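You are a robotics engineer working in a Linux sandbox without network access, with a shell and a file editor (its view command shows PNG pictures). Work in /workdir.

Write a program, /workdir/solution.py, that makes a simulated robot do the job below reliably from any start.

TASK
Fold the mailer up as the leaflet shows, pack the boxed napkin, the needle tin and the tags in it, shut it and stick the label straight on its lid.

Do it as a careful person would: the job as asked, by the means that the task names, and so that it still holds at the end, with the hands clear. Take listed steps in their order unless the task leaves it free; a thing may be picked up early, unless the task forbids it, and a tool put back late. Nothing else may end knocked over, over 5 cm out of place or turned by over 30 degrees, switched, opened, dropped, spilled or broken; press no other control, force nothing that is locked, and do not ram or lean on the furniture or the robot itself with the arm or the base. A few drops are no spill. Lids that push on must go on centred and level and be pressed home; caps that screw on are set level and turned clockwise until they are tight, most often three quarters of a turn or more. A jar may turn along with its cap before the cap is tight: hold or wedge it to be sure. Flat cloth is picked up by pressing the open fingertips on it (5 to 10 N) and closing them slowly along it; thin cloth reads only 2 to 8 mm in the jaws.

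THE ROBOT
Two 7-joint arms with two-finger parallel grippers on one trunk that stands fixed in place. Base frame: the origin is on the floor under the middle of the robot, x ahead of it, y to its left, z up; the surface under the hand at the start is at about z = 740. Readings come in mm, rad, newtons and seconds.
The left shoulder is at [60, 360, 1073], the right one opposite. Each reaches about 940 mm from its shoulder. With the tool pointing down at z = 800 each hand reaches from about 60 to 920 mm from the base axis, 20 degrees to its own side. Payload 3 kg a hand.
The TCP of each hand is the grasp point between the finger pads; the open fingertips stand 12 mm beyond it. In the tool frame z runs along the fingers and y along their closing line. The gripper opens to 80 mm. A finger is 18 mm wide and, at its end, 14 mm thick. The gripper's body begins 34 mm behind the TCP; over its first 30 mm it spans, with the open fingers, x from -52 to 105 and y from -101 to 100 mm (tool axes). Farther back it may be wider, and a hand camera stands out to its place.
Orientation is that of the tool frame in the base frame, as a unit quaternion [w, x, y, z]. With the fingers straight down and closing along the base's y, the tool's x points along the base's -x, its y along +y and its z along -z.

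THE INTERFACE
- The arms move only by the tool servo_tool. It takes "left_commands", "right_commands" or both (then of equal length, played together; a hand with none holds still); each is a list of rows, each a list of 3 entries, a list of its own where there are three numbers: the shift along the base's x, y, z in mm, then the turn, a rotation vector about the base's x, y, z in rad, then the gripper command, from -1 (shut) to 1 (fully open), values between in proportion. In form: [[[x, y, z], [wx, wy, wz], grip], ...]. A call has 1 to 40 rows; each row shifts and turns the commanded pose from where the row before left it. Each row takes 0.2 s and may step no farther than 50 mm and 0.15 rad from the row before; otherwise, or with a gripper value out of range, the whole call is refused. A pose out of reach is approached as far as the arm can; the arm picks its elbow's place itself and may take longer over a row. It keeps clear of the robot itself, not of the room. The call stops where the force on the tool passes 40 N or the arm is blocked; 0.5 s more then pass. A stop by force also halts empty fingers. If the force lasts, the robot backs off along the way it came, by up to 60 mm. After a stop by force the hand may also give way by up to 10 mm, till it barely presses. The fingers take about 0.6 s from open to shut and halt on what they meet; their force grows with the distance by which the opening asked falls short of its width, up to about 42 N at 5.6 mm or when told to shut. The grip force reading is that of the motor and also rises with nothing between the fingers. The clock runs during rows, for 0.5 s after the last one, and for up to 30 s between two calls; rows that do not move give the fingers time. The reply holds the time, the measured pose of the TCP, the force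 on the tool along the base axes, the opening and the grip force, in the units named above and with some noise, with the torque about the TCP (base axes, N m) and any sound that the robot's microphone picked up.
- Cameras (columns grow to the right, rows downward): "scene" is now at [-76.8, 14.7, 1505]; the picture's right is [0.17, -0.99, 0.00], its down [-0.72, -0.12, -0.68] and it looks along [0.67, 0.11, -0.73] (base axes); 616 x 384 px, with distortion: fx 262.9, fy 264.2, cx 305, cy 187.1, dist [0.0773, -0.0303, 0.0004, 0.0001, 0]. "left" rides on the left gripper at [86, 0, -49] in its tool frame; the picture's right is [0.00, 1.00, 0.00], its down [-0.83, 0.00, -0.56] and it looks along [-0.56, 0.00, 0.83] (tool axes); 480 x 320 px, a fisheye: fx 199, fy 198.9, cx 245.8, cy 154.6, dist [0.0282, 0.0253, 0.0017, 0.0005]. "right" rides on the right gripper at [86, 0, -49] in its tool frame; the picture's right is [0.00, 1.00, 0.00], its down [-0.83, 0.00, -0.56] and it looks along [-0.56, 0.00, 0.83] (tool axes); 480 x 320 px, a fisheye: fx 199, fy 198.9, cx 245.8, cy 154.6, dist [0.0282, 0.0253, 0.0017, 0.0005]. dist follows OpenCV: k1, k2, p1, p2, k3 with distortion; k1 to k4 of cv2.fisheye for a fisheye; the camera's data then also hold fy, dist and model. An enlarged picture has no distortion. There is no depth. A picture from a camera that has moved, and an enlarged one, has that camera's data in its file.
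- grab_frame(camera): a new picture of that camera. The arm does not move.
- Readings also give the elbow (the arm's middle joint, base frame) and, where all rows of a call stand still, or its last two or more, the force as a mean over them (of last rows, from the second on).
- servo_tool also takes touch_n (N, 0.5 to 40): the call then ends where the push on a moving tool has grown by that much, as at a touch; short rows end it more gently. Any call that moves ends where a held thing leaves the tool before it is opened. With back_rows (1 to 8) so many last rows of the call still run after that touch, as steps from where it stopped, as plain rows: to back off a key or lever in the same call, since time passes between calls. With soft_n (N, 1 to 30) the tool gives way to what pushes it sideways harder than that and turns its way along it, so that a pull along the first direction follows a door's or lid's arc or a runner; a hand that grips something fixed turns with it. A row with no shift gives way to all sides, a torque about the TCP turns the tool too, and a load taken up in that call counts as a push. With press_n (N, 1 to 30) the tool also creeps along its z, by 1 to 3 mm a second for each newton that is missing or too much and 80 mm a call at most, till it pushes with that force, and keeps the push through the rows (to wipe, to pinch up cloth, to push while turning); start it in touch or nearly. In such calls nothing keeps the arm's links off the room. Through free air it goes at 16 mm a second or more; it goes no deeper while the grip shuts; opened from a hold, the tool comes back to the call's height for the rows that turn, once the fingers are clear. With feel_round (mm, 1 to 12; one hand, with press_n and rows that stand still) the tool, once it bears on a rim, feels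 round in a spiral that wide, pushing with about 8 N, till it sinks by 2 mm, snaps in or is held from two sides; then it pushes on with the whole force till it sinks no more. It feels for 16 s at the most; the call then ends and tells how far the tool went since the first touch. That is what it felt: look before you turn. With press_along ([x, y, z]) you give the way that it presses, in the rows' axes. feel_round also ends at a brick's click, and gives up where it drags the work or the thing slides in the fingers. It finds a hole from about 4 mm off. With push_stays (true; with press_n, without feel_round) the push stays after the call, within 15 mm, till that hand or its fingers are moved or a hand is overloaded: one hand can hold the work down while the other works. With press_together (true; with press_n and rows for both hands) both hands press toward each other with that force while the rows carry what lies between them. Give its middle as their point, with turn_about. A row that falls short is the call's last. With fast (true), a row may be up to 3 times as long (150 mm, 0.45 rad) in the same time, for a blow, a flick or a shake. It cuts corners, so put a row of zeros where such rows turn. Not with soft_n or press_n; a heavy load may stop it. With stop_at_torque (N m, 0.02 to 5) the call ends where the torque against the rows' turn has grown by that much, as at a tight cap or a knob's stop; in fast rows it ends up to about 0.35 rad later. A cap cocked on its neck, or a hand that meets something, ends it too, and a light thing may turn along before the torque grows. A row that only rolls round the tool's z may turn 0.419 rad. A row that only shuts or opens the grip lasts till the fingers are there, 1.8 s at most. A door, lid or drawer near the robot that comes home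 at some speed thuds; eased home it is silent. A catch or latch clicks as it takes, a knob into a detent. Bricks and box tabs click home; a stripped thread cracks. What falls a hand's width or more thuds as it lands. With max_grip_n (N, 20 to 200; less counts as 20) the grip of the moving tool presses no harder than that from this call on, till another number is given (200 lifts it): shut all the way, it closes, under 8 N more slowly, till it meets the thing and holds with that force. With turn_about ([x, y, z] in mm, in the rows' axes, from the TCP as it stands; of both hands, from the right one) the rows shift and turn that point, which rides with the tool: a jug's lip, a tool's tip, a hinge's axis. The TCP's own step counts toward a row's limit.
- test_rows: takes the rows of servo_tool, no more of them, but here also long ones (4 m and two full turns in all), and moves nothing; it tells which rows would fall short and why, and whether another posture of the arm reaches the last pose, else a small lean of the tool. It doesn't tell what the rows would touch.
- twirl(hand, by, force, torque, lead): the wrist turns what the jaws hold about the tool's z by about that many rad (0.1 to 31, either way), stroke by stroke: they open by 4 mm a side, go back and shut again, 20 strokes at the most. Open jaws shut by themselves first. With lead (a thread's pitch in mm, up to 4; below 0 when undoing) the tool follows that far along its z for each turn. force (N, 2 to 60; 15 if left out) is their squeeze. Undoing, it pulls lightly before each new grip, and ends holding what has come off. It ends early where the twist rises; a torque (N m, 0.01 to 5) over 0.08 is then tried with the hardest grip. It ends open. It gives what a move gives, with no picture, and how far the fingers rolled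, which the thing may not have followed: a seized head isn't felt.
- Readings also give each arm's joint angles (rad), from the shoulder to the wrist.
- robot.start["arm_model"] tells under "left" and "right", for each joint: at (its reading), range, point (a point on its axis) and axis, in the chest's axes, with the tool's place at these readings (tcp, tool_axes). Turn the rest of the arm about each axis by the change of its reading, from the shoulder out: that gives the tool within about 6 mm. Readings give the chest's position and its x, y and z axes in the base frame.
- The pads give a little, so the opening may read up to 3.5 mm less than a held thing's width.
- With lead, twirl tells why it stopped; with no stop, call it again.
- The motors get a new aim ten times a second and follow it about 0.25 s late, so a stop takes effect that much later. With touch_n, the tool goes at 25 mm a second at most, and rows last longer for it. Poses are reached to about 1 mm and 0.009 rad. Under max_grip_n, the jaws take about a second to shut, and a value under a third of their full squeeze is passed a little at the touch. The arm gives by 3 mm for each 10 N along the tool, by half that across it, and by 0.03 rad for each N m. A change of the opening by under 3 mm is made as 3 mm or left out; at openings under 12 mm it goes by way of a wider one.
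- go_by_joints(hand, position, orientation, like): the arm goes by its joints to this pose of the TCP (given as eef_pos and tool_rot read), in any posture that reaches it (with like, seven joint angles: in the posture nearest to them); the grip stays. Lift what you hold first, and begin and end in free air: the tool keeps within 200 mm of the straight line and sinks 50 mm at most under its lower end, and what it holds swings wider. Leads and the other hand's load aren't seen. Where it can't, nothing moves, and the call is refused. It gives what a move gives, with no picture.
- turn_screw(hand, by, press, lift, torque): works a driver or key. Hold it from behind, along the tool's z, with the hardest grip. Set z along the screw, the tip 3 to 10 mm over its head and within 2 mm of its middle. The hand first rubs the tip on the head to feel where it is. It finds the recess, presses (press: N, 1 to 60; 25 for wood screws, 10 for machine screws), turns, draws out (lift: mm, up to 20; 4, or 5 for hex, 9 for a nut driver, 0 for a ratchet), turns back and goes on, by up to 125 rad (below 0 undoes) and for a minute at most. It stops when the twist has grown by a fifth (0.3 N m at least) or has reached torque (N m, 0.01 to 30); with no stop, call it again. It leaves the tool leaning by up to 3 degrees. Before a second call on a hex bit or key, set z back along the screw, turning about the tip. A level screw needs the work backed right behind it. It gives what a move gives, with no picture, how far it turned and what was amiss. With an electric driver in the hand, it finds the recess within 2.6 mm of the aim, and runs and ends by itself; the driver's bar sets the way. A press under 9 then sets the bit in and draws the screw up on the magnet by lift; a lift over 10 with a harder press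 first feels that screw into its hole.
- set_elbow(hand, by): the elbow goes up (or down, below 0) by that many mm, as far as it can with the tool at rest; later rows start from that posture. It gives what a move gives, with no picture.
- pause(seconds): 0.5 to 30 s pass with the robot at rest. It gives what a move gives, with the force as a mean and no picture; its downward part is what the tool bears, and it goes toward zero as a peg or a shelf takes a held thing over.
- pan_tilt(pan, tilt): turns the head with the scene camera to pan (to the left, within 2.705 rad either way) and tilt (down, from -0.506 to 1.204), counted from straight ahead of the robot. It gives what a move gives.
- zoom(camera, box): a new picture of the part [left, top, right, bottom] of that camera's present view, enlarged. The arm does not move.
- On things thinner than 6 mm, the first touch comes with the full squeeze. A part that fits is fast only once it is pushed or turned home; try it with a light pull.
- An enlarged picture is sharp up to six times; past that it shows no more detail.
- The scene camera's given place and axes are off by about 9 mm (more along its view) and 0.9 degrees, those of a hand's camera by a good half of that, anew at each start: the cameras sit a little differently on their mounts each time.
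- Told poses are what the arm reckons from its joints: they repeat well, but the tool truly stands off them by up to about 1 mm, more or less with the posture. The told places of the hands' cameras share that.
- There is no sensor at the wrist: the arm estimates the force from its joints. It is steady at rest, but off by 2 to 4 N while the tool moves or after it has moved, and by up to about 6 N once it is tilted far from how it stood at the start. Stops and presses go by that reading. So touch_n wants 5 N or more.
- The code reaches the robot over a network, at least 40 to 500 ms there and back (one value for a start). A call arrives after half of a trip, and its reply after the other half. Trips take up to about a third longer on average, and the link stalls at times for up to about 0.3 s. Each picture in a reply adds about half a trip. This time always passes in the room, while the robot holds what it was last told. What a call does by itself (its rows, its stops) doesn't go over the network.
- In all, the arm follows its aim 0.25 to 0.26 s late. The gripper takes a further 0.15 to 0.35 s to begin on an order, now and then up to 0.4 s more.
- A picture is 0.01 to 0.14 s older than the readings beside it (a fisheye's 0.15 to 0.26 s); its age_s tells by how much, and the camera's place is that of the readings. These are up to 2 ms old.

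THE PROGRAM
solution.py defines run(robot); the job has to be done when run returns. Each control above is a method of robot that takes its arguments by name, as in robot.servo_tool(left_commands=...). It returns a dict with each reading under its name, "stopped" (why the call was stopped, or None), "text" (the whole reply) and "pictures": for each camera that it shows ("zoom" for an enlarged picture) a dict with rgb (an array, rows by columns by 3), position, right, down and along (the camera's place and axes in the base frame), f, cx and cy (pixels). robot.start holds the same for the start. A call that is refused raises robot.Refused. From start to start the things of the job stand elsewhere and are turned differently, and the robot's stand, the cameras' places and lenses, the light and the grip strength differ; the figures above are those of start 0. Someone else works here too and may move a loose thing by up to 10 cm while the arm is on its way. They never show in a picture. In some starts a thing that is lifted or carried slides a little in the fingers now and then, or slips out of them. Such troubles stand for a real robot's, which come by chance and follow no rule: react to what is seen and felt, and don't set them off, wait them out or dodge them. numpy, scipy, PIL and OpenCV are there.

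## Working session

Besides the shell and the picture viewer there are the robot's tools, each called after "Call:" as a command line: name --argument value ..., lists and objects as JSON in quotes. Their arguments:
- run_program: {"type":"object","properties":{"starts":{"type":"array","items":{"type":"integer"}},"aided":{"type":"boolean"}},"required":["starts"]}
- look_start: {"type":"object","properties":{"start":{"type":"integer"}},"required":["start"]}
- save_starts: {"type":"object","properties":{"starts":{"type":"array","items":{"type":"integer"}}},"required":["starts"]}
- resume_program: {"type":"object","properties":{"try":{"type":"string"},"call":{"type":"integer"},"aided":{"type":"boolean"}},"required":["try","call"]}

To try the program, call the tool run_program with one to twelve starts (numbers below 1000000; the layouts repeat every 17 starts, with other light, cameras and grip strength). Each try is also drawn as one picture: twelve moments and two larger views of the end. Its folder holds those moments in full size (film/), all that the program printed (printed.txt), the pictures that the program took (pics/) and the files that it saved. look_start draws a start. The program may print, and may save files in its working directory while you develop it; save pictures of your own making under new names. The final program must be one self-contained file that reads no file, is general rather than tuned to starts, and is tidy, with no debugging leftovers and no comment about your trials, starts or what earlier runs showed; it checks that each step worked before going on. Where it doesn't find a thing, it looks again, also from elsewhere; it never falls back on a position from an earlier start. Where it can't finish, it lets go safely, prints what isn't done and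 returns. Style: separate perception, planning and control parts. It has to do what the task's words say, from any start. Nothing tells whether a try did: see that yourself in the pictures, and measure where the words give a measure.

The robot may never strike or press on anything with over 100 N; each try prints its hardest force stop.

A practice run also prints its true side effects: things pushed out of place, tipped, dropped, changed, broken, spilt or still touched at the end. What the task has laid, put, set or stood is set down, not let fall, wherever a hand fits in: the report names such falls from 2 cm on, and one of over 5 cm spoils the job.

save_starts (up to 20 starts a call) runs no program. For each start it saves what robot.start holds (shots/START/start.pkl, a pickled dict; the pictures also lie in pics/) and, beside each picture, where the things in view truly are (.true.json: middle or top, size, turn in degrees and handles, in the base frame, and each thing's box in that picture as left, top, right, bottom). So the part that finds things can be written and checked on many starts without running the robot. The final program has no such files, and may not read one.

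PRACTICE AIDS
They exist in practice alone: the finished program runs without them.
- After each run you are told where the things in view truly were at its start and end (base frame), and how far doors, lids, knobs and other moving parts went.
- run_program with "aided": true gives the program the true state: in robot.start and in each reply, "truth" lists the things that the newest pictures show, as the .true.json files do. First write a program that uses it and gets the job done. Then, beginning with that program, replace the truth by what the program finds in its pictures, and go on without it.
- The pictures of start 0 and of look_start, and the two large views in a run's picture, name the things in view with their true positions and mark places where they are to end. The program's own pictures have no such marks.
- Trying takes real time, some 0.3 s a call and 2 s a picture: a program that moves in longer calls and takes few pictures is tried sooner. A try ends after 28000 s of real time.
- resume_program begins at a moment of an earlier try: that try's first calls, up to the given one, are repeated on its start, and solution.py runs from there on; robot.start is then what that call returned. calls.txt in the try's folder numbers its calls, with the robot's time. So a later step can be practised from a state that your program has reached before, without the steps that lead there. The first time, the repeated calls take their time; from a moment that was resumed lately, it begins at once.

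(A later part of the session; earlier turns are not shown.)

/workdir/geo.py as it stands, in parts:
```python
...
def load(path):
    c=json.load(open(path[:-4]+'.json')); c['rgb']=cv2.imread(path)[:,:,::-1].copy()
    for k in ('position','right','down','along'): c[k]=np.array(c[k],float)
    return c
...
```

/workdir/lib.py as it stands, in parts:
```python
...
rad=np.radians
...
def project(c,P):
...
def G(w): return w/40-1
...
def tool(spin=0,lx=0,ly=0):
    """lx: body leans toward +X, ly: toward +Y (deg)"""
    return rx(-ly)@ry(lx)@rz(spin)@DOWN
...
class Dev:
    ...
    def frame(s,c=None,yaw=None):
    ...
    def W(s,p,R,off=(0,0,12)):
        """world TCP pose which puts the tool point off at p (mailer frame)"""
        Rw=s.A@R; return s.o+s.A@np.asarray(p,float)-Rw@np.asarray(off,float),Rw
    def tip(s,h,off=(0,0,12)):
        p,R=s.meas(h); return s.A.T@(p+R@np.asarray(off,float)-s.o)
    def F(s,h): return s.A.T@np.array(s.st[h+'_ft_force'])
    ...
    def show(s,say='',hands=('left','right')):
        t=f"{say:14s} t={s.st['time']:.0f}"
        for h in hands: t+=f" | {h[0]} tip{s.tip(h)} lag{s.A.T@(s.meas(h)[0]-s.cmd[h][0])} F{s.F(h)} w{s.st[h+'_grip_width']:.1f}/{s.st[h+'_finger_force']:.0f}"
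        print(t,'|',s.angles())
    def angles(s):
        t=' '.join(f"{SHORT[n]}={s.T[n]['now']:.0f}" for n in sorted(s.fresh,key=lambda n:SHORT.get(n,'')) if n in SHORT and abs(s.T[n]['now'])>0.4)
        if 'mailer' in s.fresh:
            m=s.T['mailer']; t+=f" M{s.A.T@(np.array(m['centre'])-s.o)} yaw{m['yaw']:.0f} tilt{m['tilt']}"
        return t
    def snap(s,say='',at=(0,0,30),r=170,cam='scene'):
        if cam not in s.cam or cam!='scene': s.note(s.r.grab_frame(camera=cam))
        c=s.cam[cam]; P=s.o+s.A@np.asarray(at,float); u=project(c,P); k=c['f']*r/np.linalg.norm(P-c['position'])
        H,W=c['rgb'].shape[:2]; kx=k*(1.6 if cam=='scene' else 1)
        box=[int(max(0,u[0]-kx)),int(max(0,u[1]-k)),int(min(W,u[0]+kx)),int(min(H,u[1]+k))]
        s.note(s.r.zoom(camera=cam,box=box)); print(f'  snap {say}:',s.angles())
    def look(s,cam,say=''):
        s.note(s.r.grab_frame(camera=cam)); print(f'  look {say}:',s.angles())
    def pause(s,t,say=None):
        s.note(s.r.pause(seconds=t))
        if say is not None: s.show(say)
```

Call:
run_program --starts '[13]' --aided true

```text
start 13: the program ran to its end; ended at 17 s after 13 calls; force stops 0; side effects: none; picture: runs/027_start13/film.png
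truly, at the start (base frame, mm): mailer middle [556.0, 215.0, 741.0], turned -70.0 degrees; boxed napkin middle [547.0, -271.0, 754.0], turned -108.0 degrees; mailer inside top [559.0, 216.0, 743.0], turned -70.0 degrees; needle tin middle [488.0, -198.0, 754.0], turned -115.0 degrees; tags middle [455.0, -288.0, 754.0], turned -106.0 degrees; label middle [636.0, -304.0, 821.0], turned -110.0 degrees; label feeder middle [679.0, -319.0, 783.0], turned -110.0 degrees; mailer back wall middle [635.0, 243.0, 741.0], turned to -0.0 degrees (shut 90.0, open 0.0); order board middle [589.0, -286.0, 743.0], turned -110.0 degrees; mailer right outer wall middle [596.0, 101.0, 741.0], turned to -0.0 degrees (shut 90.0, open 0.0); mailer front wall middle [477.0, 186.0, 741.0], turned to 0.0 degrees (shut 90.0, open 0.0); mailer right back ear middle [669.0, 141.0, 741.0], turned to 0.0 degrees (shut 90.0, open 0.0); mailer right front ear middle [514.0, 86.0, 741.0], turned to -0.0 degrees (shut 90.0, open 0.0); mailer right wall top middle [608.0, 67.0, 741.0], turned to -0.0 degrees (shut 90.0, open 0.0); mailer right inner wall middle [620.0, 34.0, 741.0], turned to -0.0 degrees (shut 90.0, open 0.0); mailer left outer wall middle [515.0, 329.0, 741.0], turned to -0.0 degrees (shut 90.0, open 0.0)
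truly, at the end (base frame, mm): mailer middle [556.0, 215.0, 741.0], turned -70.0 degrees; boxed napkin middle [547.0, -271.0, 754.0], turned -108.0 degrees; mailer inside top [559.0, 216.0, 743.0], turned -70.0 degrees; needle tin middle [488.0, -198.0, 754.0], turned -115.0 degrees; tags middle [455.0, -288.0, 754.0], turned -106.0 degrees; label middle [636.0, -304.0, 821.0], turned -110.0 degrees; mailer back wall middle [635.0, 243.0, 741.0], turned to -0.0 degrees (shut 90.0, open 0.0); mailer right outer wall middle [596.0, 101.0, 741.0], turned to -0.0 degrees (shut 90.0, open 0.0); mailer front wall middle [477.0, 186.0, 741.0], turned to 0.0 degrees (shut 90.0, open 0.0); mailer right back ear middle [669.0, 141.0, 741.0], turned to 0.0 degrees (shut 90.0, open 0.0); mailer right front ear middle [514.0, 86.0, 741.0], turned to -0.0 degrees (shut 90.0, open 0.0); mailer right wall top middle [608.0, 67.0, 741.0], turned to -0.0 degrees (shut 90.0, open 0.0); mailer right inner wall middle [620.0, 34.0, 741.0], turned to -0.0 degrees (shut 90.0, open 0.0); mailer left outer wall middle [515.0, 329.0, 741.0], turned to -0.0 degrees (shut 90.0, open 0.0); mailer lid middle [712.0, 270.0, 741.0], turned to -0.0 degrees (shut 90.0, open 0.0); mailer left back ear middle [597.0, 344.0, 741.0], turned to 0.0 degrees (shut 90.0, open 0.0)
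truly, parts that move: mailer back wall turns from 90 (shut) to 0 (open) degrees: -0 at the start, -0 to -0 on the way, -0 at the end; mailer right outer wall turns from 90 (shut) to 0 (open) degrees: -0 at the start, -0 to -0 on the way, -0 at the end; mailer front wall turns from 90 (shut) to 0 (open) degrees: 0 at the start, 0 to 0 on the way, 0 at the end; mailer right back ear turns from 90 (shut) to 0 (open) degrees: 0 at the start, 0 to 0 on the way, 0 at the end; mailer right front ear turns from 90 (shut) to 0 (open) degrees: -0 at the start, -0 to -0 on the way, -0 at the end; mailer right wall top turns from 90 (shut) to 0 (open) degrees: -0 at the start, -0 to -0 on the way, -0 at the end; mailer right inner wall turns from 90 (shut) to 0 (open) degrees: -0 at the start, -0 to -0 on the way, -0 at the end; mailer left outer wall turns from 90 (shut) to 0 (open) degrees: -0 at the start, -0 to -0 on the way, -0 at the end
```

```bash
cd /workdir; cat > /tmp/h.py <<'EOF'
import pickle,sys,numpy as np,cv2
sys.path.insert(0,'/workdir')
from lib import project
out=pickle.load(open('/workdir/runs/027_start13/hand.pkl','rb'))
T=[]
for i,(c,p,R) in enumerate(out):
    ax=R[:,1] if i<4 else R[:,0]
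    if i%2==0: s=2.0; us=np.arange(-130,130,1/s); vs=np.arange(-170,30,1/s); g=20
    else: s=6.5; us=np.arange(-40,40,1/s) if i!=1 else np.arange(-10,70,1/s); vs=np.arange(-42,19.5,1/s); g=5
    U,V=np.meshgrid(us,vs); P=p+U[...,None]*ax+V[...,None]*R[:,2]
    uv=project(c,P).astype(np.float32); im=cv2.remap(c['rgb'][...,::-1].copy(),uv[...,0],uv[...,1],cv2.INTER_CUBIC)
    im=(255*(im/255.)**0.6).astype(np.uint8); im=cv2.resize(im,(520,400))
    for u in np.arange(-200,200,g):
        x=int((u-us[0])*s); cv2.line(im,(x,0),(x,10 if u else 400),(0,0,255),1)
        if u%(2*g)==0: cv2.putText(im,str(u),(x-8,22),0,0.35,(0,255,255))
        y=int((u-vs[0])*s); cv2.line(im,(0,y),(10 if u else 520,y),(0,0,255),1)
        if u%(2*g)==0: cv2.putText(im,str(u),(12,y+3),0,0.35,(0,255,255))
    T.append(im)
cv2.imwrite('/workdir/view/s.png',np.vstack([np.hstack(T[0::2]),np.hstack(T[1::2])]))
EOF
python3 /tmp/h.py
```

```text
(no output)
```

View /workdir/view/s.png

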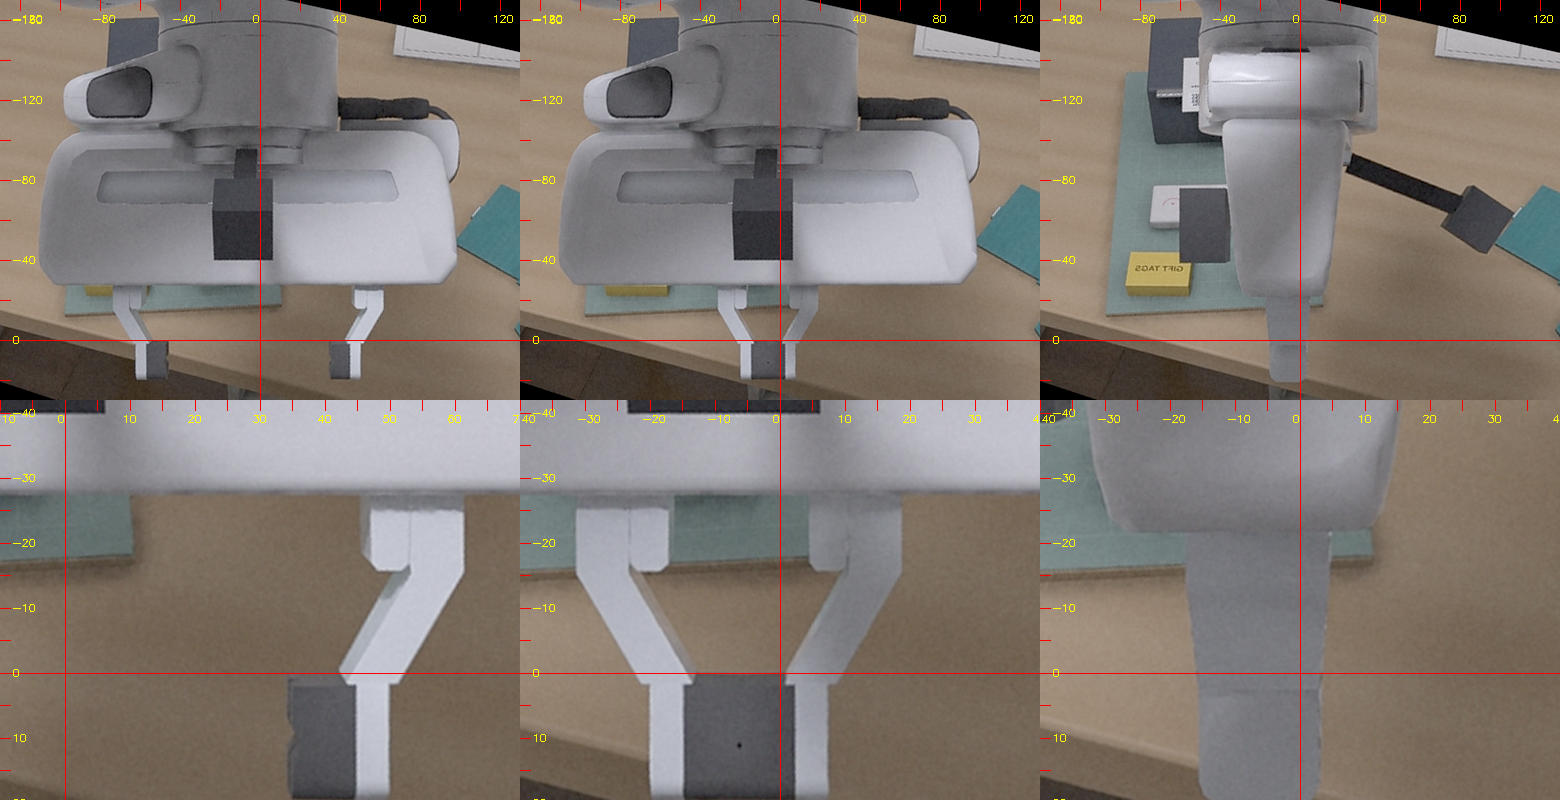

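```bash
cd /workdir
cat > solution.py <<'EOF'
import sys; sys.path.insert(0,'/workdir')
from lib import *
def run(robot):
    try: go(Dev(robot))
    except SystemExit: pass
def go(d):
    d.frame()
    RL=tool(-90,-20,0)
    d.go(left=[d.W([-45,5,100],RL)+(G(50),),d.W([-45,5,16],RL)])
    d.go(left=d.W([-45,5,-4],RL),step=2,say='hold')
    R=tool(0,0,0); X=45
    def P(Y,z): return d.W([X,Y-8.7,z],R)
    d.go(right=[d.W([140,-160,150],R)+(G(14),),P(-125,15)],say='above')
    d.go(right=P(-125,-2),step=2,say='table')
    d.go(right=P(-125,-0.3),step=2,say='hover')
    d.look('right')
    for y in (-117,-113,-111):
        d.go(right=P(y,-0.3),step=2,say=f'y{y}')
    r=59
    for a in (4,8,12,16,22,30,40,50):
        d.go(right=P(-51.5-r*np.cos(rad(a)),-0.3+63*np.sin(rad(a))),step=3,say=f'a{a}')
        if a>20: r+=1.5
    d.show()
    d.snap()
EOF
```

```text
(no output)
```

Call:
run_program --starts '[13]' --aided true

```text
start 13: the program ran to its end; ended at 19 s after 9 calls; force stops 1, the hardest at 40 N; side effects: mailer is still touched; picture: runs/028_start13/film.png
truly, at the start (base frame, mm): mailer middle [556.0, 215.0, 741.0], turned -70.0 degrees; boxed napkin middle [547.0, -271.0, 754.0], turned -108.0 degrees; mailer inside top [559.0, 216.0, 743.0], turned -70.0 degrees; needle tin middle [488.0, -198.0, 754.0], turned -115.0 degrees; tags middle [455.0, -288.0, 754.0], turned -106.0 degrees; label middle [636.0, -304.0, 821.0], turned -110.0 degrees; label feeder middle [679.0, -319.0, 783.0], turned -110.0 degrees; mailer back wall middle [635.0, 243.0, 741.0], turned to -0.0 degrees (shut 90.0, open 0.0); order board middle [589.0, -286.0, 743.0], turned -110.0 degrees; mailer right outer wall middle [596.0, 101.0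, 741.0], turned to -0.0 degrees (shut 90.0, open 0.0); mailer front wall middle [477.0, 186.0, 741.0], turned to 0.0 degrees (shut 90.0, open 0.0); mailer right back ear middle [669.0, 141.0, 741.0], turned to 0.0 degrees (shut 90.0, open 0.0); mailer right front ear middle [514.0, 86.0, 741.0], turned to -0.0 degrees (shut 90.0, open 0.0); mailer right wall top middle [608.0, 67.0, 741.0], turned to -0.0 degrees (shut 90.0, open 0.0); mailer right inner wall middle [620.0, 34.0, 741.0], turned to -0.0 degrees (shut 90.0, open 0.0); mailer left outer wall middle [515.0, 329.0, 741.0], turned to -0.0 degrees (shut 90.0, open 0.0)
truly, at the end (base frame, mm): mailer middle [558.0, 215.0, 741.0], turned -70.0 degrees; boxed napkin middle [547.0, -271.0, 754.0], turned -108.0 degrees; mailer inside top [561.0, 217.0, 743.0], turned -70.0 degrees; needle tin middle [488.0, -198.0, 754.0], turned -115.0 degrees; tags middle [455.0, -288.0, 754.0], turned -106.0 degrees; label middle [636.0, -304.0, 821.0], turned -110.0 degrees; mailer front wall middle [479.0, 187.0, 742.0], turned to 0.1 degrees (shut 90.0, open 0.0); mailer left outer wall middle [516.0, 329.0, 742.0], turned to 0.1 degrees (shut 90.0, open 0.0); mailer right front ear middle [517.0, 86.0, 742.0], turned to 0.0 degrees (shut 90.0, open 0.0); mailer back wall middle [637.0, 244.0, 742.0], turned to 0.0 degrees (shut 90.0, open 0.0); mailer left back ear middle [598.0, 345.0, 742.0], turned to 0.0 degrees (shut 90.0, open 0.0); mailer left front ear middle [443.0, 288.0, 742.0], turned to 0.0 degrees (shut 90.0, open 0.0); mailer left wall top middle [504.0, 363.0, 742.0], turned to -0.0 degrees (shut 90.0, open 0.0); mailer left inner wall middle [492.0, 396.0, 742.0], turned to -0.0 degrees (shut 90.0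, open 0.0); mailer right outer wall middle [599.0, 102.0, 742.0], turned to 0.1 degrees (shut 90.0, open 0.0); mailer right wall top middle [611.0, 68.0, 742.0], turned to -0.0 degrees (shut 90.0, open 0.0)
truly, parts that move: mailer back wall turns from 90 (shut) to 0 (open) degrees: -0 at the start, -0 to -0 on the way, 0 at the end; mailer right outer wall turns from 90 (shut) to 0 (open) degrees: -0 at the start, -0 to 0.1 on the way, 0.1 at the end; mailer front wall turns from 90 (shut) to 0 (open) degrees: 0 at the start, 0 to 0.1 on the way, 0.1 at the end; mailer right back ear turns from 90 (shut) to 0 (open) degrees: 0 at the start, 0 to 0 on the way, 0 at the end; mailer right front ear turns from 90 (shut) to 0 (open) degrees: -0 at the start, -0 to -0 on the way, 0 at the end; mailer right wall top turns from 90 (shut) to 0 (open) degrees: -0 at the start, -0 to -0 on the way, -0 at the end; mailer right inner wall turns from 90 (shut) to 0 (open) degrees: -0 at the start, -0 to -0 on the way, -0 at the end; mailer left outer wall turns from 90 (shut) to 0 (open) degrees: -0 at the start, -0 to 0.1 on the way, 0.1 at the end
hold           t=6 | l tip[-45.3   4.8   5.8] lag[-0.3 -0.2  9.8] F[ 0.1 -6.2 26.5] w49.9/0 |  M[-0.2  0.5  1. ] yaw-70 tilt0
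above          t=11 | r tip[  45.  -133.4   15.5] lag[0.  0.3 0.5] F[-0.4  0.4 -0.3] w14.0/0 |  M[-0.2  0.5  1. ] yaw-70 tilt0
table          t=14 | r tip[  44.9 -132.8    0.2] lag[-0.1  0.9  2.2] F[ 1.6 -0.5  4.2] w14.4/2 |  M[-0.2  0.5  1. ] yaw-70 tilt0
hover          t=15 | r tip[  45.  -133.6    0.3] lag[0.1 0.1 0.6] F[-0.7  0.4  0.6] w14.0/0 |  M[-0.2  0.5  1. ] yaw-70 tilt0
  look :  M[-0.2  0.5  1. ] yaw-70 tilt0
y-117          t=17 | r tip[  44.7 -125.4    0.3] lag[-0.2  0.3  0.6] F[-1.4 -1.3  0.9] w14.0/0 |  M[-0.2  0.5  1. ] yaw-70 tilt0
    ! ['stopped in row 2 (left hand): the force on the tool passed its limit at 40 N (the readings are from after the stop); the commanded pose is now the measured one']
y-113          t=18 | r tip[  45.1 -123.8    0.4] lag[0. 0. 0.] F[-0.1  1.4  0.6] w14.0/0 |  M[-0.5  2.8  1. ] yaw-70 tilt0
ABORT          t=18 | l tip[-45.8   6.9   6.2] lag[-0.8  1.9 10.2] F[2.6 2.3 1.7] w49.9/0 | r tip[  45.1 -123.8    0.4] lag[0. 0. 0.] F[-0.1  1.4  0.6] w14.0/0 |  M[-0.5  2.8  1. ] yaw-70 tilt0
  snap :  M[-0.5  2.8  1. ] yaw-70 tilt0
```

```bash
cd /workdir; cat > solution.py <<'EOF'
import sys; sys.path.insert(0,'/workdir')
from lib import *
def run(robot):
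    try: go(Dev(robot))
    except SystemExit: pass
def go(d):
    d.look('scene')
    d.frame()
    RL=tool(-90,-35,0)
    d.go(left=[d.W([-60,10,30],RL),d.W([-60,110,50],tool(-90,-30,20)),d.W([-40,150,20],tool(-90,-30,20))])
    d.go(left=d.W([-40,150,7],tool(-90,-30,20)),step=2,say='hold')
    X=44
    def wall(a,s=48,dn=0,ds=0):
        R=tool(90,0,a-90); c,sn=np.cos(rad(a)),np.sin(rad(a)); s=s+ds
        return d.W([X,-51.5-s*c-dn*sn,1.5+s*sn-dn*c],R,off=(0,0,0))
    def wrench(say):
        d.pause(2); F=d.F('right'); T=d.A.T@np.array(d.st['right_wrist_torque']); p=d.tip('right',(0,0,0))
        print(say,'F',F,'M about crease',round(T[0]+np.cross((p-[0,-51.5,1.5])/1000,F)[0],3),'T',np.round(T,2).tolist())
    d.go(right=[wall(a,45) for a in np.linspace(40,90,6)[1:]])
    wrench('held')
    d.go(right=[wall(90,45)+(1,)]); wrench('open'); print(d.angles())
    d.go(right=[wall(90,45)+(G(30),),wall(90,58)+(G(14),)])
    d.go(right=[wall(90,58)+(-1,)],max_grip_n=20); d.pause(1,'grip')
    for s in (56,54,52,50,48,46,44):
        d.go(right=[wall(90,s)],step=1,say=f's{s}')
EOF
```

```text
(no output)
```

Call:
resume_program --try "018_start14" --call 18 --aided true

```text
start 14: the program ran to its end; ended at 68 s after 17 calls; force stops 0; side effects: mailer front is still touched; mailer lid is still touched; picture: runs/029_start14/film.png
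truly, at the start (base frame, mm): mailer middle [555.0, 323.0, 741.0], turned -88.0 degrees; boxed napkin middle [770.0, -152.0, 754.0], turned 21.0 degrees; mailer inside top [559.0, 323.0, 743.0], turned -88.0 degrees; needle tin middle [750.0, -244.0, 754.0], turned 14.0 degrees; tags middle [841.0, -212.0, 754.0], turned 23.0 degrees; label middle [739.0, -62.0, 821.0], turned 19.0 degrees; label feeder middle [724.0, -19.0, 783.0], turned 19.0 degrees; mailer front wall middle [471.0, 320.0, 741.0], turned to -0.0 degrees (shut 90.0, open 0.0); order board middle [755.0, -110.0, 743.0], turned 19.0 degrees; mailer right front ear middle [477.0, 212.0, 741.0], turned to -0.0 degrees (shut 90.0, open 0.0); mailer right outer wall middle [560.0, 202.0, 741.0], turned to -0.0 degrees (shut 90.0, open 0.0); mailer left front ear middle [468.0, 427.0, 741.0], turned to -0.0 degrees (shut 90.0, open 0.0); mailer right wall top middle [561.0, 166.0, 741.0], turned to -0.0 degrees (shut 90.0, open 0.0); mailer right inner wall middle [562.0, 131.0, 741.0], turned to -0.0 degrees (shut 90.0, open 0.0); mailer left outer wall middle [550.0, 444.0, 741.0], turned to -0.0 degrees (shut 90.0, open 0.0); mailer back wall middle [639.0, 326.0, 741.0], turned to -0.0 degrees (shut 90.0, open 0.0)
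truly, at the end (base frame, mm): mailer middle [525.0, 124.0, 741.0], turned -79.0 degrees; mailer inside top [529.0, 125.0, 743.0], turned -79.0 degrees; needle tin middle [754.0, -264.0, 754.0], turned 12.0 degrees; label middle [749.0, -82.0, 821.0], turned 17.0 degrees; mailer front wall middle [474.0, 114.0, 774.0], turned to 88.9 degrees (shut 90.0, open 0.0); mailer lid middle [689.0, 155.0, 741.0], turned to 0.0 degrees (shut 90.0, open 0.0); mailer left lid wing middle [669.0, 254.0, 742.0], turned to 1.1 degrees (shut 90.0, open 0.0); mailer right front ear middle [494.0, 8.0, 773.0], turned to 0.0 degrees (shut 90.0, open 0.0); mailer back wall middle [608.0, 140.0, 741.0], turned to -0.0 degrees (shut 90.0, open 0.0); mailer left back ear middle [586.0, 245.0, 742.0], turned to 0.8 degrees (shut 90.0, open 0.0); mailer tuck flap middle [766.0, 170.0, 741.0], turned to 0.1 degrees (shut 90.0, open 0.0); mailer right outer wall middle [548.0, 5.0, 742.0], turned to 0.3 degrees (shut 90.0, open 0.0); mailer right wall top middle [555.0, -30.0, 742.0], turned to -0.2 degrees (shut 90.0, open 0.0); mailer left front ear middle [454.0, 220.0, 773.0], turned to 1.2 degrees (shut 90.0, open 0.0); mailer right lid wing middle [707.0, 56.0, 742.0], turned to 0.5 degrees (shut 90.0, open 0.0); mailer right back ear middle [627.0, 34.0, 742.0], turned to 0.6 degrees (shut 90.0, open 0.0)
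truly, parts that move: mailer front wall turns from 90 (shut) to 0 (open) degrees: -0 at the start, -0 to 89 on the way, 88.9 at the end; mailer right front ear turns from 90 (shut) to 0 (open) degrees: -0 at the start, -0 to -0 on the way, 0 at the end; mailer right outer wall turns from 90 (shut) to 0 (open) degrees: -0 at the start, -0 to 0.7 on the way, 0.3 at the end; mailer left front ear turns from 90 (shut) to 0 (open) degrees: -0 at the start, -0 to 1.3 on the way, 1.2 at the end; mailer right wall top turns from 90 (shut) to 0 (open) degrees: -0 at the start, -0.2 to -0 on the way, -0.2 at the end; mailer right inner wall turns from 90 (shut) to 0 (open) degrees: -0 at the start, -0.2 to -0 on the way, -0.2 at the end; mailer left outer wall turns from 90 (shut) to 0 (open) degrees: -0 at the start, -0 to -0 on the way, 0 at the end; mailer back wall turns from 90 (shut) to 0 (open) degrees: -0 at the start, -0 to 3.7 on the way, -0 at the end
  look : F=38 lI=0 lW=1 lbe=1 lfe=1 rO=0 M[523. 126. 741.] yaw-79 tilt0
hold           t=45 | l tip[-39.2 149.    8.6] lag[ 0.8 -1.   1.6] F[-2.  -7.2 16.6] w0.0/27 | F=38 lW=1 lbe=1 lfe=1 rO=1 rW=0 rbe=1 M[1.3 0.4 2. ] yaw-80 tilt0
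held F [-2.4  0.3  9.9] M about crease 0.174 T [0.19, -0.39, 0.25]
open F [-0.5 -0.2 -0.7] M about crease -0.152 T [-0.16, -0.1, 0.05]
B=2 F=46 Lid=2 lW=1 lbe=1 lfe=1 rW=0 rbe=1 M[2.5 1.2 7. ] yaw-79 tilt4
grip           t=60 | l tip[-39.  149.5   8.6] lag[ 1.  -0.6  1.6] F[-1.1 -5.6 16.2] w0.0/28 | r tip[ 44.4 -51.4  46.9] lag[ 0.4  0.1 -0.6] F[-2.1  1.9  0. ] w2.9/22 | B=4 F=84 Lid=1 lW=1 lbe=1 lfe=1 rW=0 rbe=1 M[2.7 2.1 7. ] yaw-79 tilt5
s56            t=62 | r tip[ 44.6 -51.5  45.5] lag[0.6 0.  0. ] F[-1.6  2.   0.3] w2.9/22 | B=4 F=84 Lid=1 lW=1 lbe=1 lfe=1 rW=0 rbe=1 M[2.5 1.2 6. ] yaw-79 tilt5
s54            t=62 | r tip[ 44.3 -51.4  43.3] lag[ 0.3  0.1 -0.2] F[-0.7  1.8  1.1] w2.9/22 | B=4 F=85 lW=1 lbe=1 lfe=1 rW=0 rbe=1 M[2.5 1.2 5. ] yaw-79 tilt4
s52            t=64 | r tip[ 44.3 -51.5  41.1] lag[ 0.2 -0.  -0.4] F[0.2 1.6 1.4] w2.9/22 | B=3 F=86 lW=1 lbe=1 lfe=1 rW=0 rbe=1 M[2.5 1.2 4. ] yaw-79 tilt3
s50            t=65 | r tip[ 44.3 -51.5  38.7] lag[ 0.2 -0.  -0.8] F[0.4 1.1 2.1] w2.9/22 | B=1 F=88 lW=1 lbe=1 lfe=1 rW=0 rbe=1 M[2.5 1.2 3. ] yaw-79 tilt1
s48            t=66 | r tip[ 44.  -51.8  37.4] lag[-0.  -0.3 -0.1] F[0.1 1.4 2.2] w2.9/22 | B=1 F=88 lW=1 lbe=1 lfe=1 rW=0 rbe=1 M[2.5 1.2 2. ] yaw-79 tilt1
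s46            t=67 | r tip[ 44.1 -51.5  36.5] lag[0.1 0.  1. ] F[0.7 0.3 4.9] w2.9/21 | F=89 lW=1 lbe=1 lfe=1 rW=0 rbe=1 M[2.5 1.2 2. ] yaw-79 tilt0
s44            t=68 | r tip[ 44.1 -51.6  36.5] lag[ 0.1 -0.1  3. ] F[1.6 0.5 9.4] w2.9/22 | F=89 lW=1 lbe=1 lfe=1 rW=0 rbe=1 M[2.5 1.2 1. ] yaw-79 tilt0
```

```bash
cd /workdir; tail -2 runs/029_start14/calls.txt | cut -c1-150; cat > solution.py <<'EOF'
import sys; sys.path.insert(0,'/workdir')
from lib import *
def run(robot):
    try: go(Dev(robot))
    except SystemExit: pass
def go(d):
    d.look('scene')
    d.frame()
    p,R=d.cmd['right']; d.grip['right']=-1
    for k in range(1,7):
        d.go(right=[(p-[0,0,1.7*k],R)],step=1); print(k,d.tip('right'),d.F('right'),d.st['right_finger_force'])
        if d.F('right')[2]>30: break
    d.go(right=[(p,R)],step=3)
    d.go(right=[(p,R,G(14))],max_grip_n=200)
    def wall(a,s=48,X=44):
        R=tool(90,0,a-90); c,sn=np.cos(rad(a)),np.sin(rad(a))
        return d.W([X,-51.5-s*c,1.5+s*sn],R,off=(0,0,0))
    d.go(right=[wall(90,50)+(-1,)])
    d.go(right=[wall(a,50) for a in (100,110,120,126)]); d.pause(15); print(d.angles())
    d.go(right=[wall(126,50)+(G(12),),wall(100,50),wall(75,55)+(G(40),),wall(75,100)],ang=0.08); print('rest',d.angles())
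    d.snap()
EOF
```

```text
34 66.7 s servo_tool
35 67.7 s servo_tool
```

Call:
resume_program --try "029_start14" --call 35 --aided true

```text
start 14: the program ran to its end; ended at 101 s after 14 calls; force stops 0; side effects: mailer lid is still touched; picture: runs/030_start14/film.png
truly, at the start (base frame, mm): mailer middle [555.0, 323.0, 741.0], turned -88.0 degrees; boxed napkin middle [770.0, -152.0, 754.0], turned 21.0 degrees; mailer inside top [559.0, 323.0, 743.0], turned -88.0 degrees; needle tin middle [750.0, -244.0, 754.0], turned 14.0 degrees; tags middle [841.0, -212.0, 754.0], turned 23.0 degrees; label middle [739.0, -62.0, 821.0], turned 19.0 degrees; label feeder middle [724.0, -19.0, 783.0], turned 19.0 degrees; mailer front wall middle [471.0, 320.0, 741.0], turned to -0.0 degrees (shut 90.0, open 0.0); order board middle [755.0, -110.0, 743.0], turned 19.0 degrees; mailer right front ear middle [477.0, 212.0, 741.0], turned to -0.0 degrees (shut 90.0, open 0.0); mailer right outer wall middle [560.0, 202.0, 741.0], turned to -0.0 degrees (shut 90.0, open 0.0); mailer left front ear middle [468.0, 427.0, 741.0], turned to -0.0 degrees (shut 90.0, open 0.0); mailer right wall top middle [561.0, 166.0, 741.0], turned to -0.0 degrees (shut 90.0, open 0.0); mailer right inner wall middle [562.0, 131.0, 741.0], turned to -0.0 degrees (shut 90.0, open 0.0); mailer left outer wall middle [550.0, 444.0, 741.0], turned to -0.0 degrees (shut 90.0, open 0.0); mailer back wall middle [639.0, 326.0, 741.0], turned to -0.0 degrees (shut 90.0, open 0.0)
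truly, at the end (base frame, mm): mailer middle [527.0, 122.0, 742.0], turned -78.0 degrees; boxed napkin middle [777.0, -173.0, 754.0], turned 19.0 degrees; mailer inside top [531.0, 122.0, 743.0], turned -78.0 degrees; label middle [749.0, -82.0, 821.0], turned 17.0 degrees; mailer lid middle [690.0, 155.0, 741.0], turned to 0.0 degrees (shut 90.0, open 0.0); mailer left lid wing middle [669.0, 254.0, 742.0], turned to 1.1 degrees (shut 90.0, open 0.0); mailer front wall middle [468.0, 109.0, 773.0], turned to 74.5 degrees (shut 90.0, open 0.0); mailer back wall middle [609.0, 139.0, 741.0], turned to 0.2 degrees (shut 90.0, open 0.0); mailer left back ear middle [586.0, 244.0, 742.0], turned to 0.8 degrees (shut 90.0, open 0.0); mailer right front ear middle [490.0, 4.0, 772.0], turned to 0.0 degrees (shut 90.0, open 0.0); mailer tuck flap middle [767.0, 172.0, 742.0], turned to 0.1 degrees (shut 90.0, open 0.0); mailer right outer wall middle [552.0, 3.0, 742.0], turned to 0.2 degrees (shut 90.0, open 0.0); mailer right lid wing middle [710.0, 57.0, 742.0], turned to 0.5 degrees (shut 90.0, open 0.0); mailer left front ear middle [447.0, 215.0, 772.0], turned to 1.0 degrees (shut 90.0, open 0.0); mailer right wall top middle [559.0, -32.0, 742.0], turned to -0.2 degrees (shut 90.0, open 0.0); mailer left outer wall middle [502.0, 240.0, 742.0], turned to 0.0 degrees (shut 90.0, open 0.0)
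truly, parts that move: mailer front wall turns from 90 (shut) to 0 (open) degrees: -0 at the start, -0 to 126 on the way, 74.5 at the end; mailer right front ear turns from 90 (shut) to 0 (open) degrees: -0 at the start, -0 to -0 on the way, 0 at the end; mailer right outer wall turns from 90 (shut) to 0 (open) degrees: -0 at the start, -0 to 0.7 on the way, 0.2 at the end; mailer left front ear turns from 90 (shut) to 0 (open) degrees: -0 at the start, -0 to 1.3 on the way, 1 at the end; mailer right wall top turns from 90 (shut) to 0 (open) degrees: -0 at the start, -0.2 to -0 on the way, -0.2 at the end; mailer right inner wall turns from 90 (shut) to 0 (open) degrees: -0 at the start, -0.2 to -0 on the way, -0.2 at the end; mailer left outer wall turns from 90 (shut) to 0 (open) degrees: -0 at the start, -0 to -0 on the way, 0 at the end; mailer back wall turns from 90 (shut) to 0 (open) degrees: -0 at the start, -0.1 to 3.7 on the way, 0.2 at the end
  look : F=89 lW=1 lbe=1 lfe=1 rW=0 rbe=1 M[525. 124. 741.] yaw-79 tilt0
1 [ 41.6 -52.9  36.4] [ 2.9 -0.7 14.3] 22.0
2 [ 41.5 -52.9  36.4] [ 3.5 -1.4 16.5] 22.0
3 [ 41.4 -52.6  36.3] [ 4.7 -2.5 21. ] 22.0
4 [ 41.3 -52.3  36.2] [ 5.5 -3.2 23.3] 22.0
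5 [ 41.  -52.1  35.5] [ 5.7 -4.2 26.4] 21.5
6 [ 40.9 -52.1  33.9] [ 3.6 -3.5 25.5] 21.6
B=1 F=126 lW=1 lbe=1 lfe=1 rW=0 rbe=1 M[2.2 1.3 2. ] yaw-78 tilt1
rest F=74 lW=1 lbe=1 lfe=1 rW=0 M[2.2 1.3 2. ] yaw-78 tilt0
  snap : F=74 lW=1 lbe=1 lfe=1 rW=0 M[2.2 1.3 2. ] yaw-78 tilt0
```

```bash
cd /workdir
cat > solution.py <<'EOF'
import sys; sys.path.insert(0,'/workdir')
from lib import *
def run(robot):
    try: go(Dev(robot))
    except SystemExit: pass
def go(d):
    d.frame()
    RL=tool(-90,-25,0)
    d.go(left=[d.W([-8,25,100],RL)+(G(16),),d.W([-8,25,16],RL)])
    d.go(left=d.W([-8,25,-1],RL),step=2,say='hold')
    R=tool(0,0,0); X=0
    def P(Y,z): return d.W([X,Y-8.7,z],R)
    d.go(right=[d.W([140,-160,100],R)+(G(44),),P(-140,15),P(-125,15)],say='above')
    d.go(right=P(-122,-2),step=2,say='table')
    d.go(right=P(-122,-0.3),step=2,say='hover')
    for y in (-116,-112,-109):
        d.go(right=P(y,-0.3),step=1,say=f'y{y}')
    r=57.5
    for a in (4,8,12,16,22,30,40,50):
        d.go(right=P(-51.5-r*np.cos(rad(a)),-0.3+62*np.sin(rad(a))),step=3,say=f'a{a}')
        if a>15: r+=1.5
    d.show()
    d.snap()
EOF
```

```text
(no output)
```

Call:
run_program --starts '[13]' --aided true

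```text
start 13: the program ran to its end; ended at 32 s after 17 calls; force stops 0; side effects: mailer is still touched; mailer front is still touched; picture: runs/031_start13/film.png
truly, at the start (base frame, mm): mailer middle [556.0, 215.0, 741.0], turned -70.0 degrees; boxed napkin middle [547.0, -271.0, 754.0], turned -108.0 degrees; mailer inside top [559.0, 216.0, 743.0], turned -70.0 degrees; needle tin middle [488.0, -198.0, 754.0], turned -115.0 degrees; tags middle [455.0, -288.0, 754.0], turned -106.0 degrees; label middle [636.0, -304.0, 821.0], turned -110.0 degrees; label feeder middle [679.0, -319.0, 783.0], turned -110.0 degrees; mailer back wall middle [635.0, 243.0, 741.0], turned to -0.0 degrees (shut 90.0, open 0.0); order board middle [589.0, -286.0, 743.0], turned -110.0 degrees; mailer right outer wall middle [596.0, 101.0, 741.0], turned to -0.0 degrees (shut 90.0, open 0.0); mailer front wall middle [477.0, 186.0, 741.0], turned to 0.0 degrees (shut 90.0, open 0.0); mailer right back ear middle [669.0, 141.0, 741.0], turned to 0.0 degrees (shut 90.0, open 0.0); mailer right front ear middle [514.0, 86.0, 741.0], turned to -0.0 degrees (shut 90.0, open 0.0); mailer right wall top middle [608.0, 67.0, 741.0], turned to -0.0 degrees (shut 90.0, open 0.0); mailer right inner wall middle [620.0, 34.0, 741.0], turned to -0.0 degrees (shut 90.0, open 0.0); mailer left outer wall middle [515.0, 329.0, 741.0], turned to -0.0 degrees (shut 90.0, open 0.0)
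truly, at the end (base frame, mm): mailer middle [556.0, 215.0, 741.0], turned -70.0 degrees; boxed napkin middle [547.0, -271.0, 754.0], turned -108.0 degrees; mailer inside top [560.0, 216.0, 743.0], turned -70.0 degrees; needle tin middle [488.0, -198.0, 754.0], turned -115.0 degrees; tags middle [455.0, -288.0, 754.0], turned -106.0 degrees; label middle [636.0, -304.0, 821.0], turned -110.0 degrees; mailer front wall middle [477.0, 187.0, 741.0], turned to -0.0 degrees (shut 90.0, open 0.0); mailer back wall middle [635.0, 243.0, 741.0], turned to 0.0 degrees (shut 90.0, open 0.0); mailer left back ear middle [598.0, 344.0, 742.0], turned to 0.0 degrees (shut 90.0, open 0.0); mailer left outer wall middle [516.0, 329.0, 741.0], turned to 0.0 degrees (shut 90.0, open 0.0); mailer left front ear middle [442.0, 288.0, 741.0], turned to 0.0 degrees (shut 90.0, open 0.0); mailer right front ear middle [514.0, 86.0, 742.0], turned to 0.0 degrees (shut 90.0, open 0.0); mailer right back ear middle [670.0, 141.0, 742.0], turned to 0.0 degrees (shut 90.0, open 0.0); mailer right outer wall middle [597.0, 101.0, 741.0], turned to 0.0 degrees (shut 90.0, open 0.0); mailer lid middle [713.0, 270.0, 742.0], turned to -0.0 degrees (shut 90.0, open 0.0); mailer left wall top middle [504.0, 362.0, 742.0], turned to -0.0 degrees (shut 90.0, open 0.0)
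truly, parts that move: mailer back wall turns from 90 (shut) to 0 (open) degrees: -0 at the start, -0 to -0 on the way, 0 at the end; mailer right outer wall turns from 90 (shut) to 0 (open) degrees: -0 at the start, -0 to -0 on the way, 0 at the end; mailer front wall turns from 90 (shut) to 0 (open) degrees: 0 at the start, 0 to 0 on the way, -0 at the end; mailer right back ear turns from 90 (shut) to 0 (open) degrees: 0 at the start, 0 to 0 on the way, 0 at the end; mailer right front ear turns from 90 (shut) to 0 (open) degrees: -0 at the start, -0 to -0 on the way, 0 at the end; mailer right wall top turns from 90 (shut) to 0 (open) degrees: -0 at the start, -0 to -0 on the way, -0 at the end; mailer right inner wall turns from 90 (shut) to 0 (open) degrees: -0 at the start, -0 to -0 on the way, -0 at the end; mailer left outer wall turns from 90 (shut) to 0 (open) degrees: -0 at the start, -0 to -0 on the way, 0 at the end
hold           t=6 | l tip[-7.9 24.9  6.6] lag[ 0.1 -0.1  7.6] F[-0.2 -4.5 20.9] w16.0/0 |  M[-0.2  0.5  1. ] yaw-70 tilt0
above          t=10 | r tip[  -0.9 -134.9   14.9] lag[-0.9 -1.1 -0.1] F[-0.8 -0.4 -0.2] w44.1/0 |  M[-0.2  0.5  1. ] yaw-70 tilt0
table          t=13 | r tip[  -1.3 -131.     0.1] lag[-1.3 -0.3  2.1] F[ 0.7 -0.8  6.5] w44.1/0 |  M[-0.2  0.5  1. ] yaw-70 tilt0
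hover          t=14 | r tip[  -0.6 -131.5    0.2] lag[-0.6 -0.8  0.5] F[-1.   0.6  2.4] w44.1/0 |  M[-0.2  0.5  1. ] yaw-70 tilt0
y-116          t=16 | r tip[  -0.2 -126.3   -0.1] lag[-0.2 -1.6  0.2] F[-0.3 -2.2  4.3] w44.1/0 |  M[-0.2  0.5  1. ] yaw-70 tilt0
y-112          t=18 | r tip[  -0.2 -125.6    0. ] lag[-0.2 -4.9  0.3] F[-1.  -3.9  4.8] w44.1/0 |  M[-0.2  0.5  1. ] yaw-70 tilt0
y-109          t=20 | r tip[  -0.2 -125.6    0. ] lag[-0.2 -7.9  0.3] F[-1.1 -3.6  4.7] w44.1/0 |  M[-0.2  0.5  1. ] yaw-70 tilt0
a4             t=21 | r tip[  -0.1 -125.5    0. ] lag[-0.1 -7.9 -4. ] F[-1.  -3.6  4.7] w44.1/0 |  M[-0.2  0.5  1. ] yaw-70 tilt0
a8             t=22 | r tip[  -0.1 -125.5    0. ] lag[-0.1 -8.3 -8.3] F[-1.  -3.4  4.7] w44.1/0 |  M[-0.2  0.5  1. ] yaw-70 tilt0
a12            t=24 | r tip[  -0.1 -125.5    0. ] lag[ -0.1  -9.  -12.6] F[-1.1 -3.3  4.6] w44.1/0 |  M[-0.2  0.5  1. ] yaw-70 tilt0
a16            t=25 | r tip[  -0.2 -125.5    0. ] lag[ -0.2 -10.  -16.8] F[-1.  -3.1  4.5] w44.1/0 |  M[-0.2  0.5  1. ] yaw-70 tilt0
a22            t=26 | r tip[  -0.2 -125.4    0. ] lag[ -0.2 -10.4 -22.9] F[-1.  -3.1  4.7] w44.1/0 |  M[-0.2  0.5  1. ] yaw-70 tilt0
a30            t=28 | r tip[  -0.2 -125.4    0. ] lag[ -0.2 -12.7 -30.7] F[-1.1 -3.3  4.4] w44.1/0 |  M[-0.2  0.5  1. ] yaw-70 tilt0
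a40            t=29 | r tip[  -0.2 -125.4    0. ] lag[ -0.2 -17.6 -39.6] F[-1.1 -3.1  4.7] w44.1/0 |  M[-0.2  0.5  1. ] yaw-70 tilt0
a50            t=31 | r tip[  -0.2 -125.3    0. ] lag[ -0.1 -24.2 -47.2] F[-1.  -3.   4.6] w44.1/0 |  M[-0.2  0.5  1. ] yaw-70 tilt0
               t=31 | l tip[-7.8 25.4  6.7] lag[0.2 0.4 7.7] F[ 0.4 -2.5 19.8] w16.0/0 | r tip[  -0.2 -125.3    0. ] lag[ -0.1 -24.2 -47.2] F[-1.  -3.   4.6] w44.1/0 |  M[-0.2  0.5  1. ] yaw-70 tilt0
  snap :  M[-0.2  0.5  1. ] yaw-70 tilt0
```

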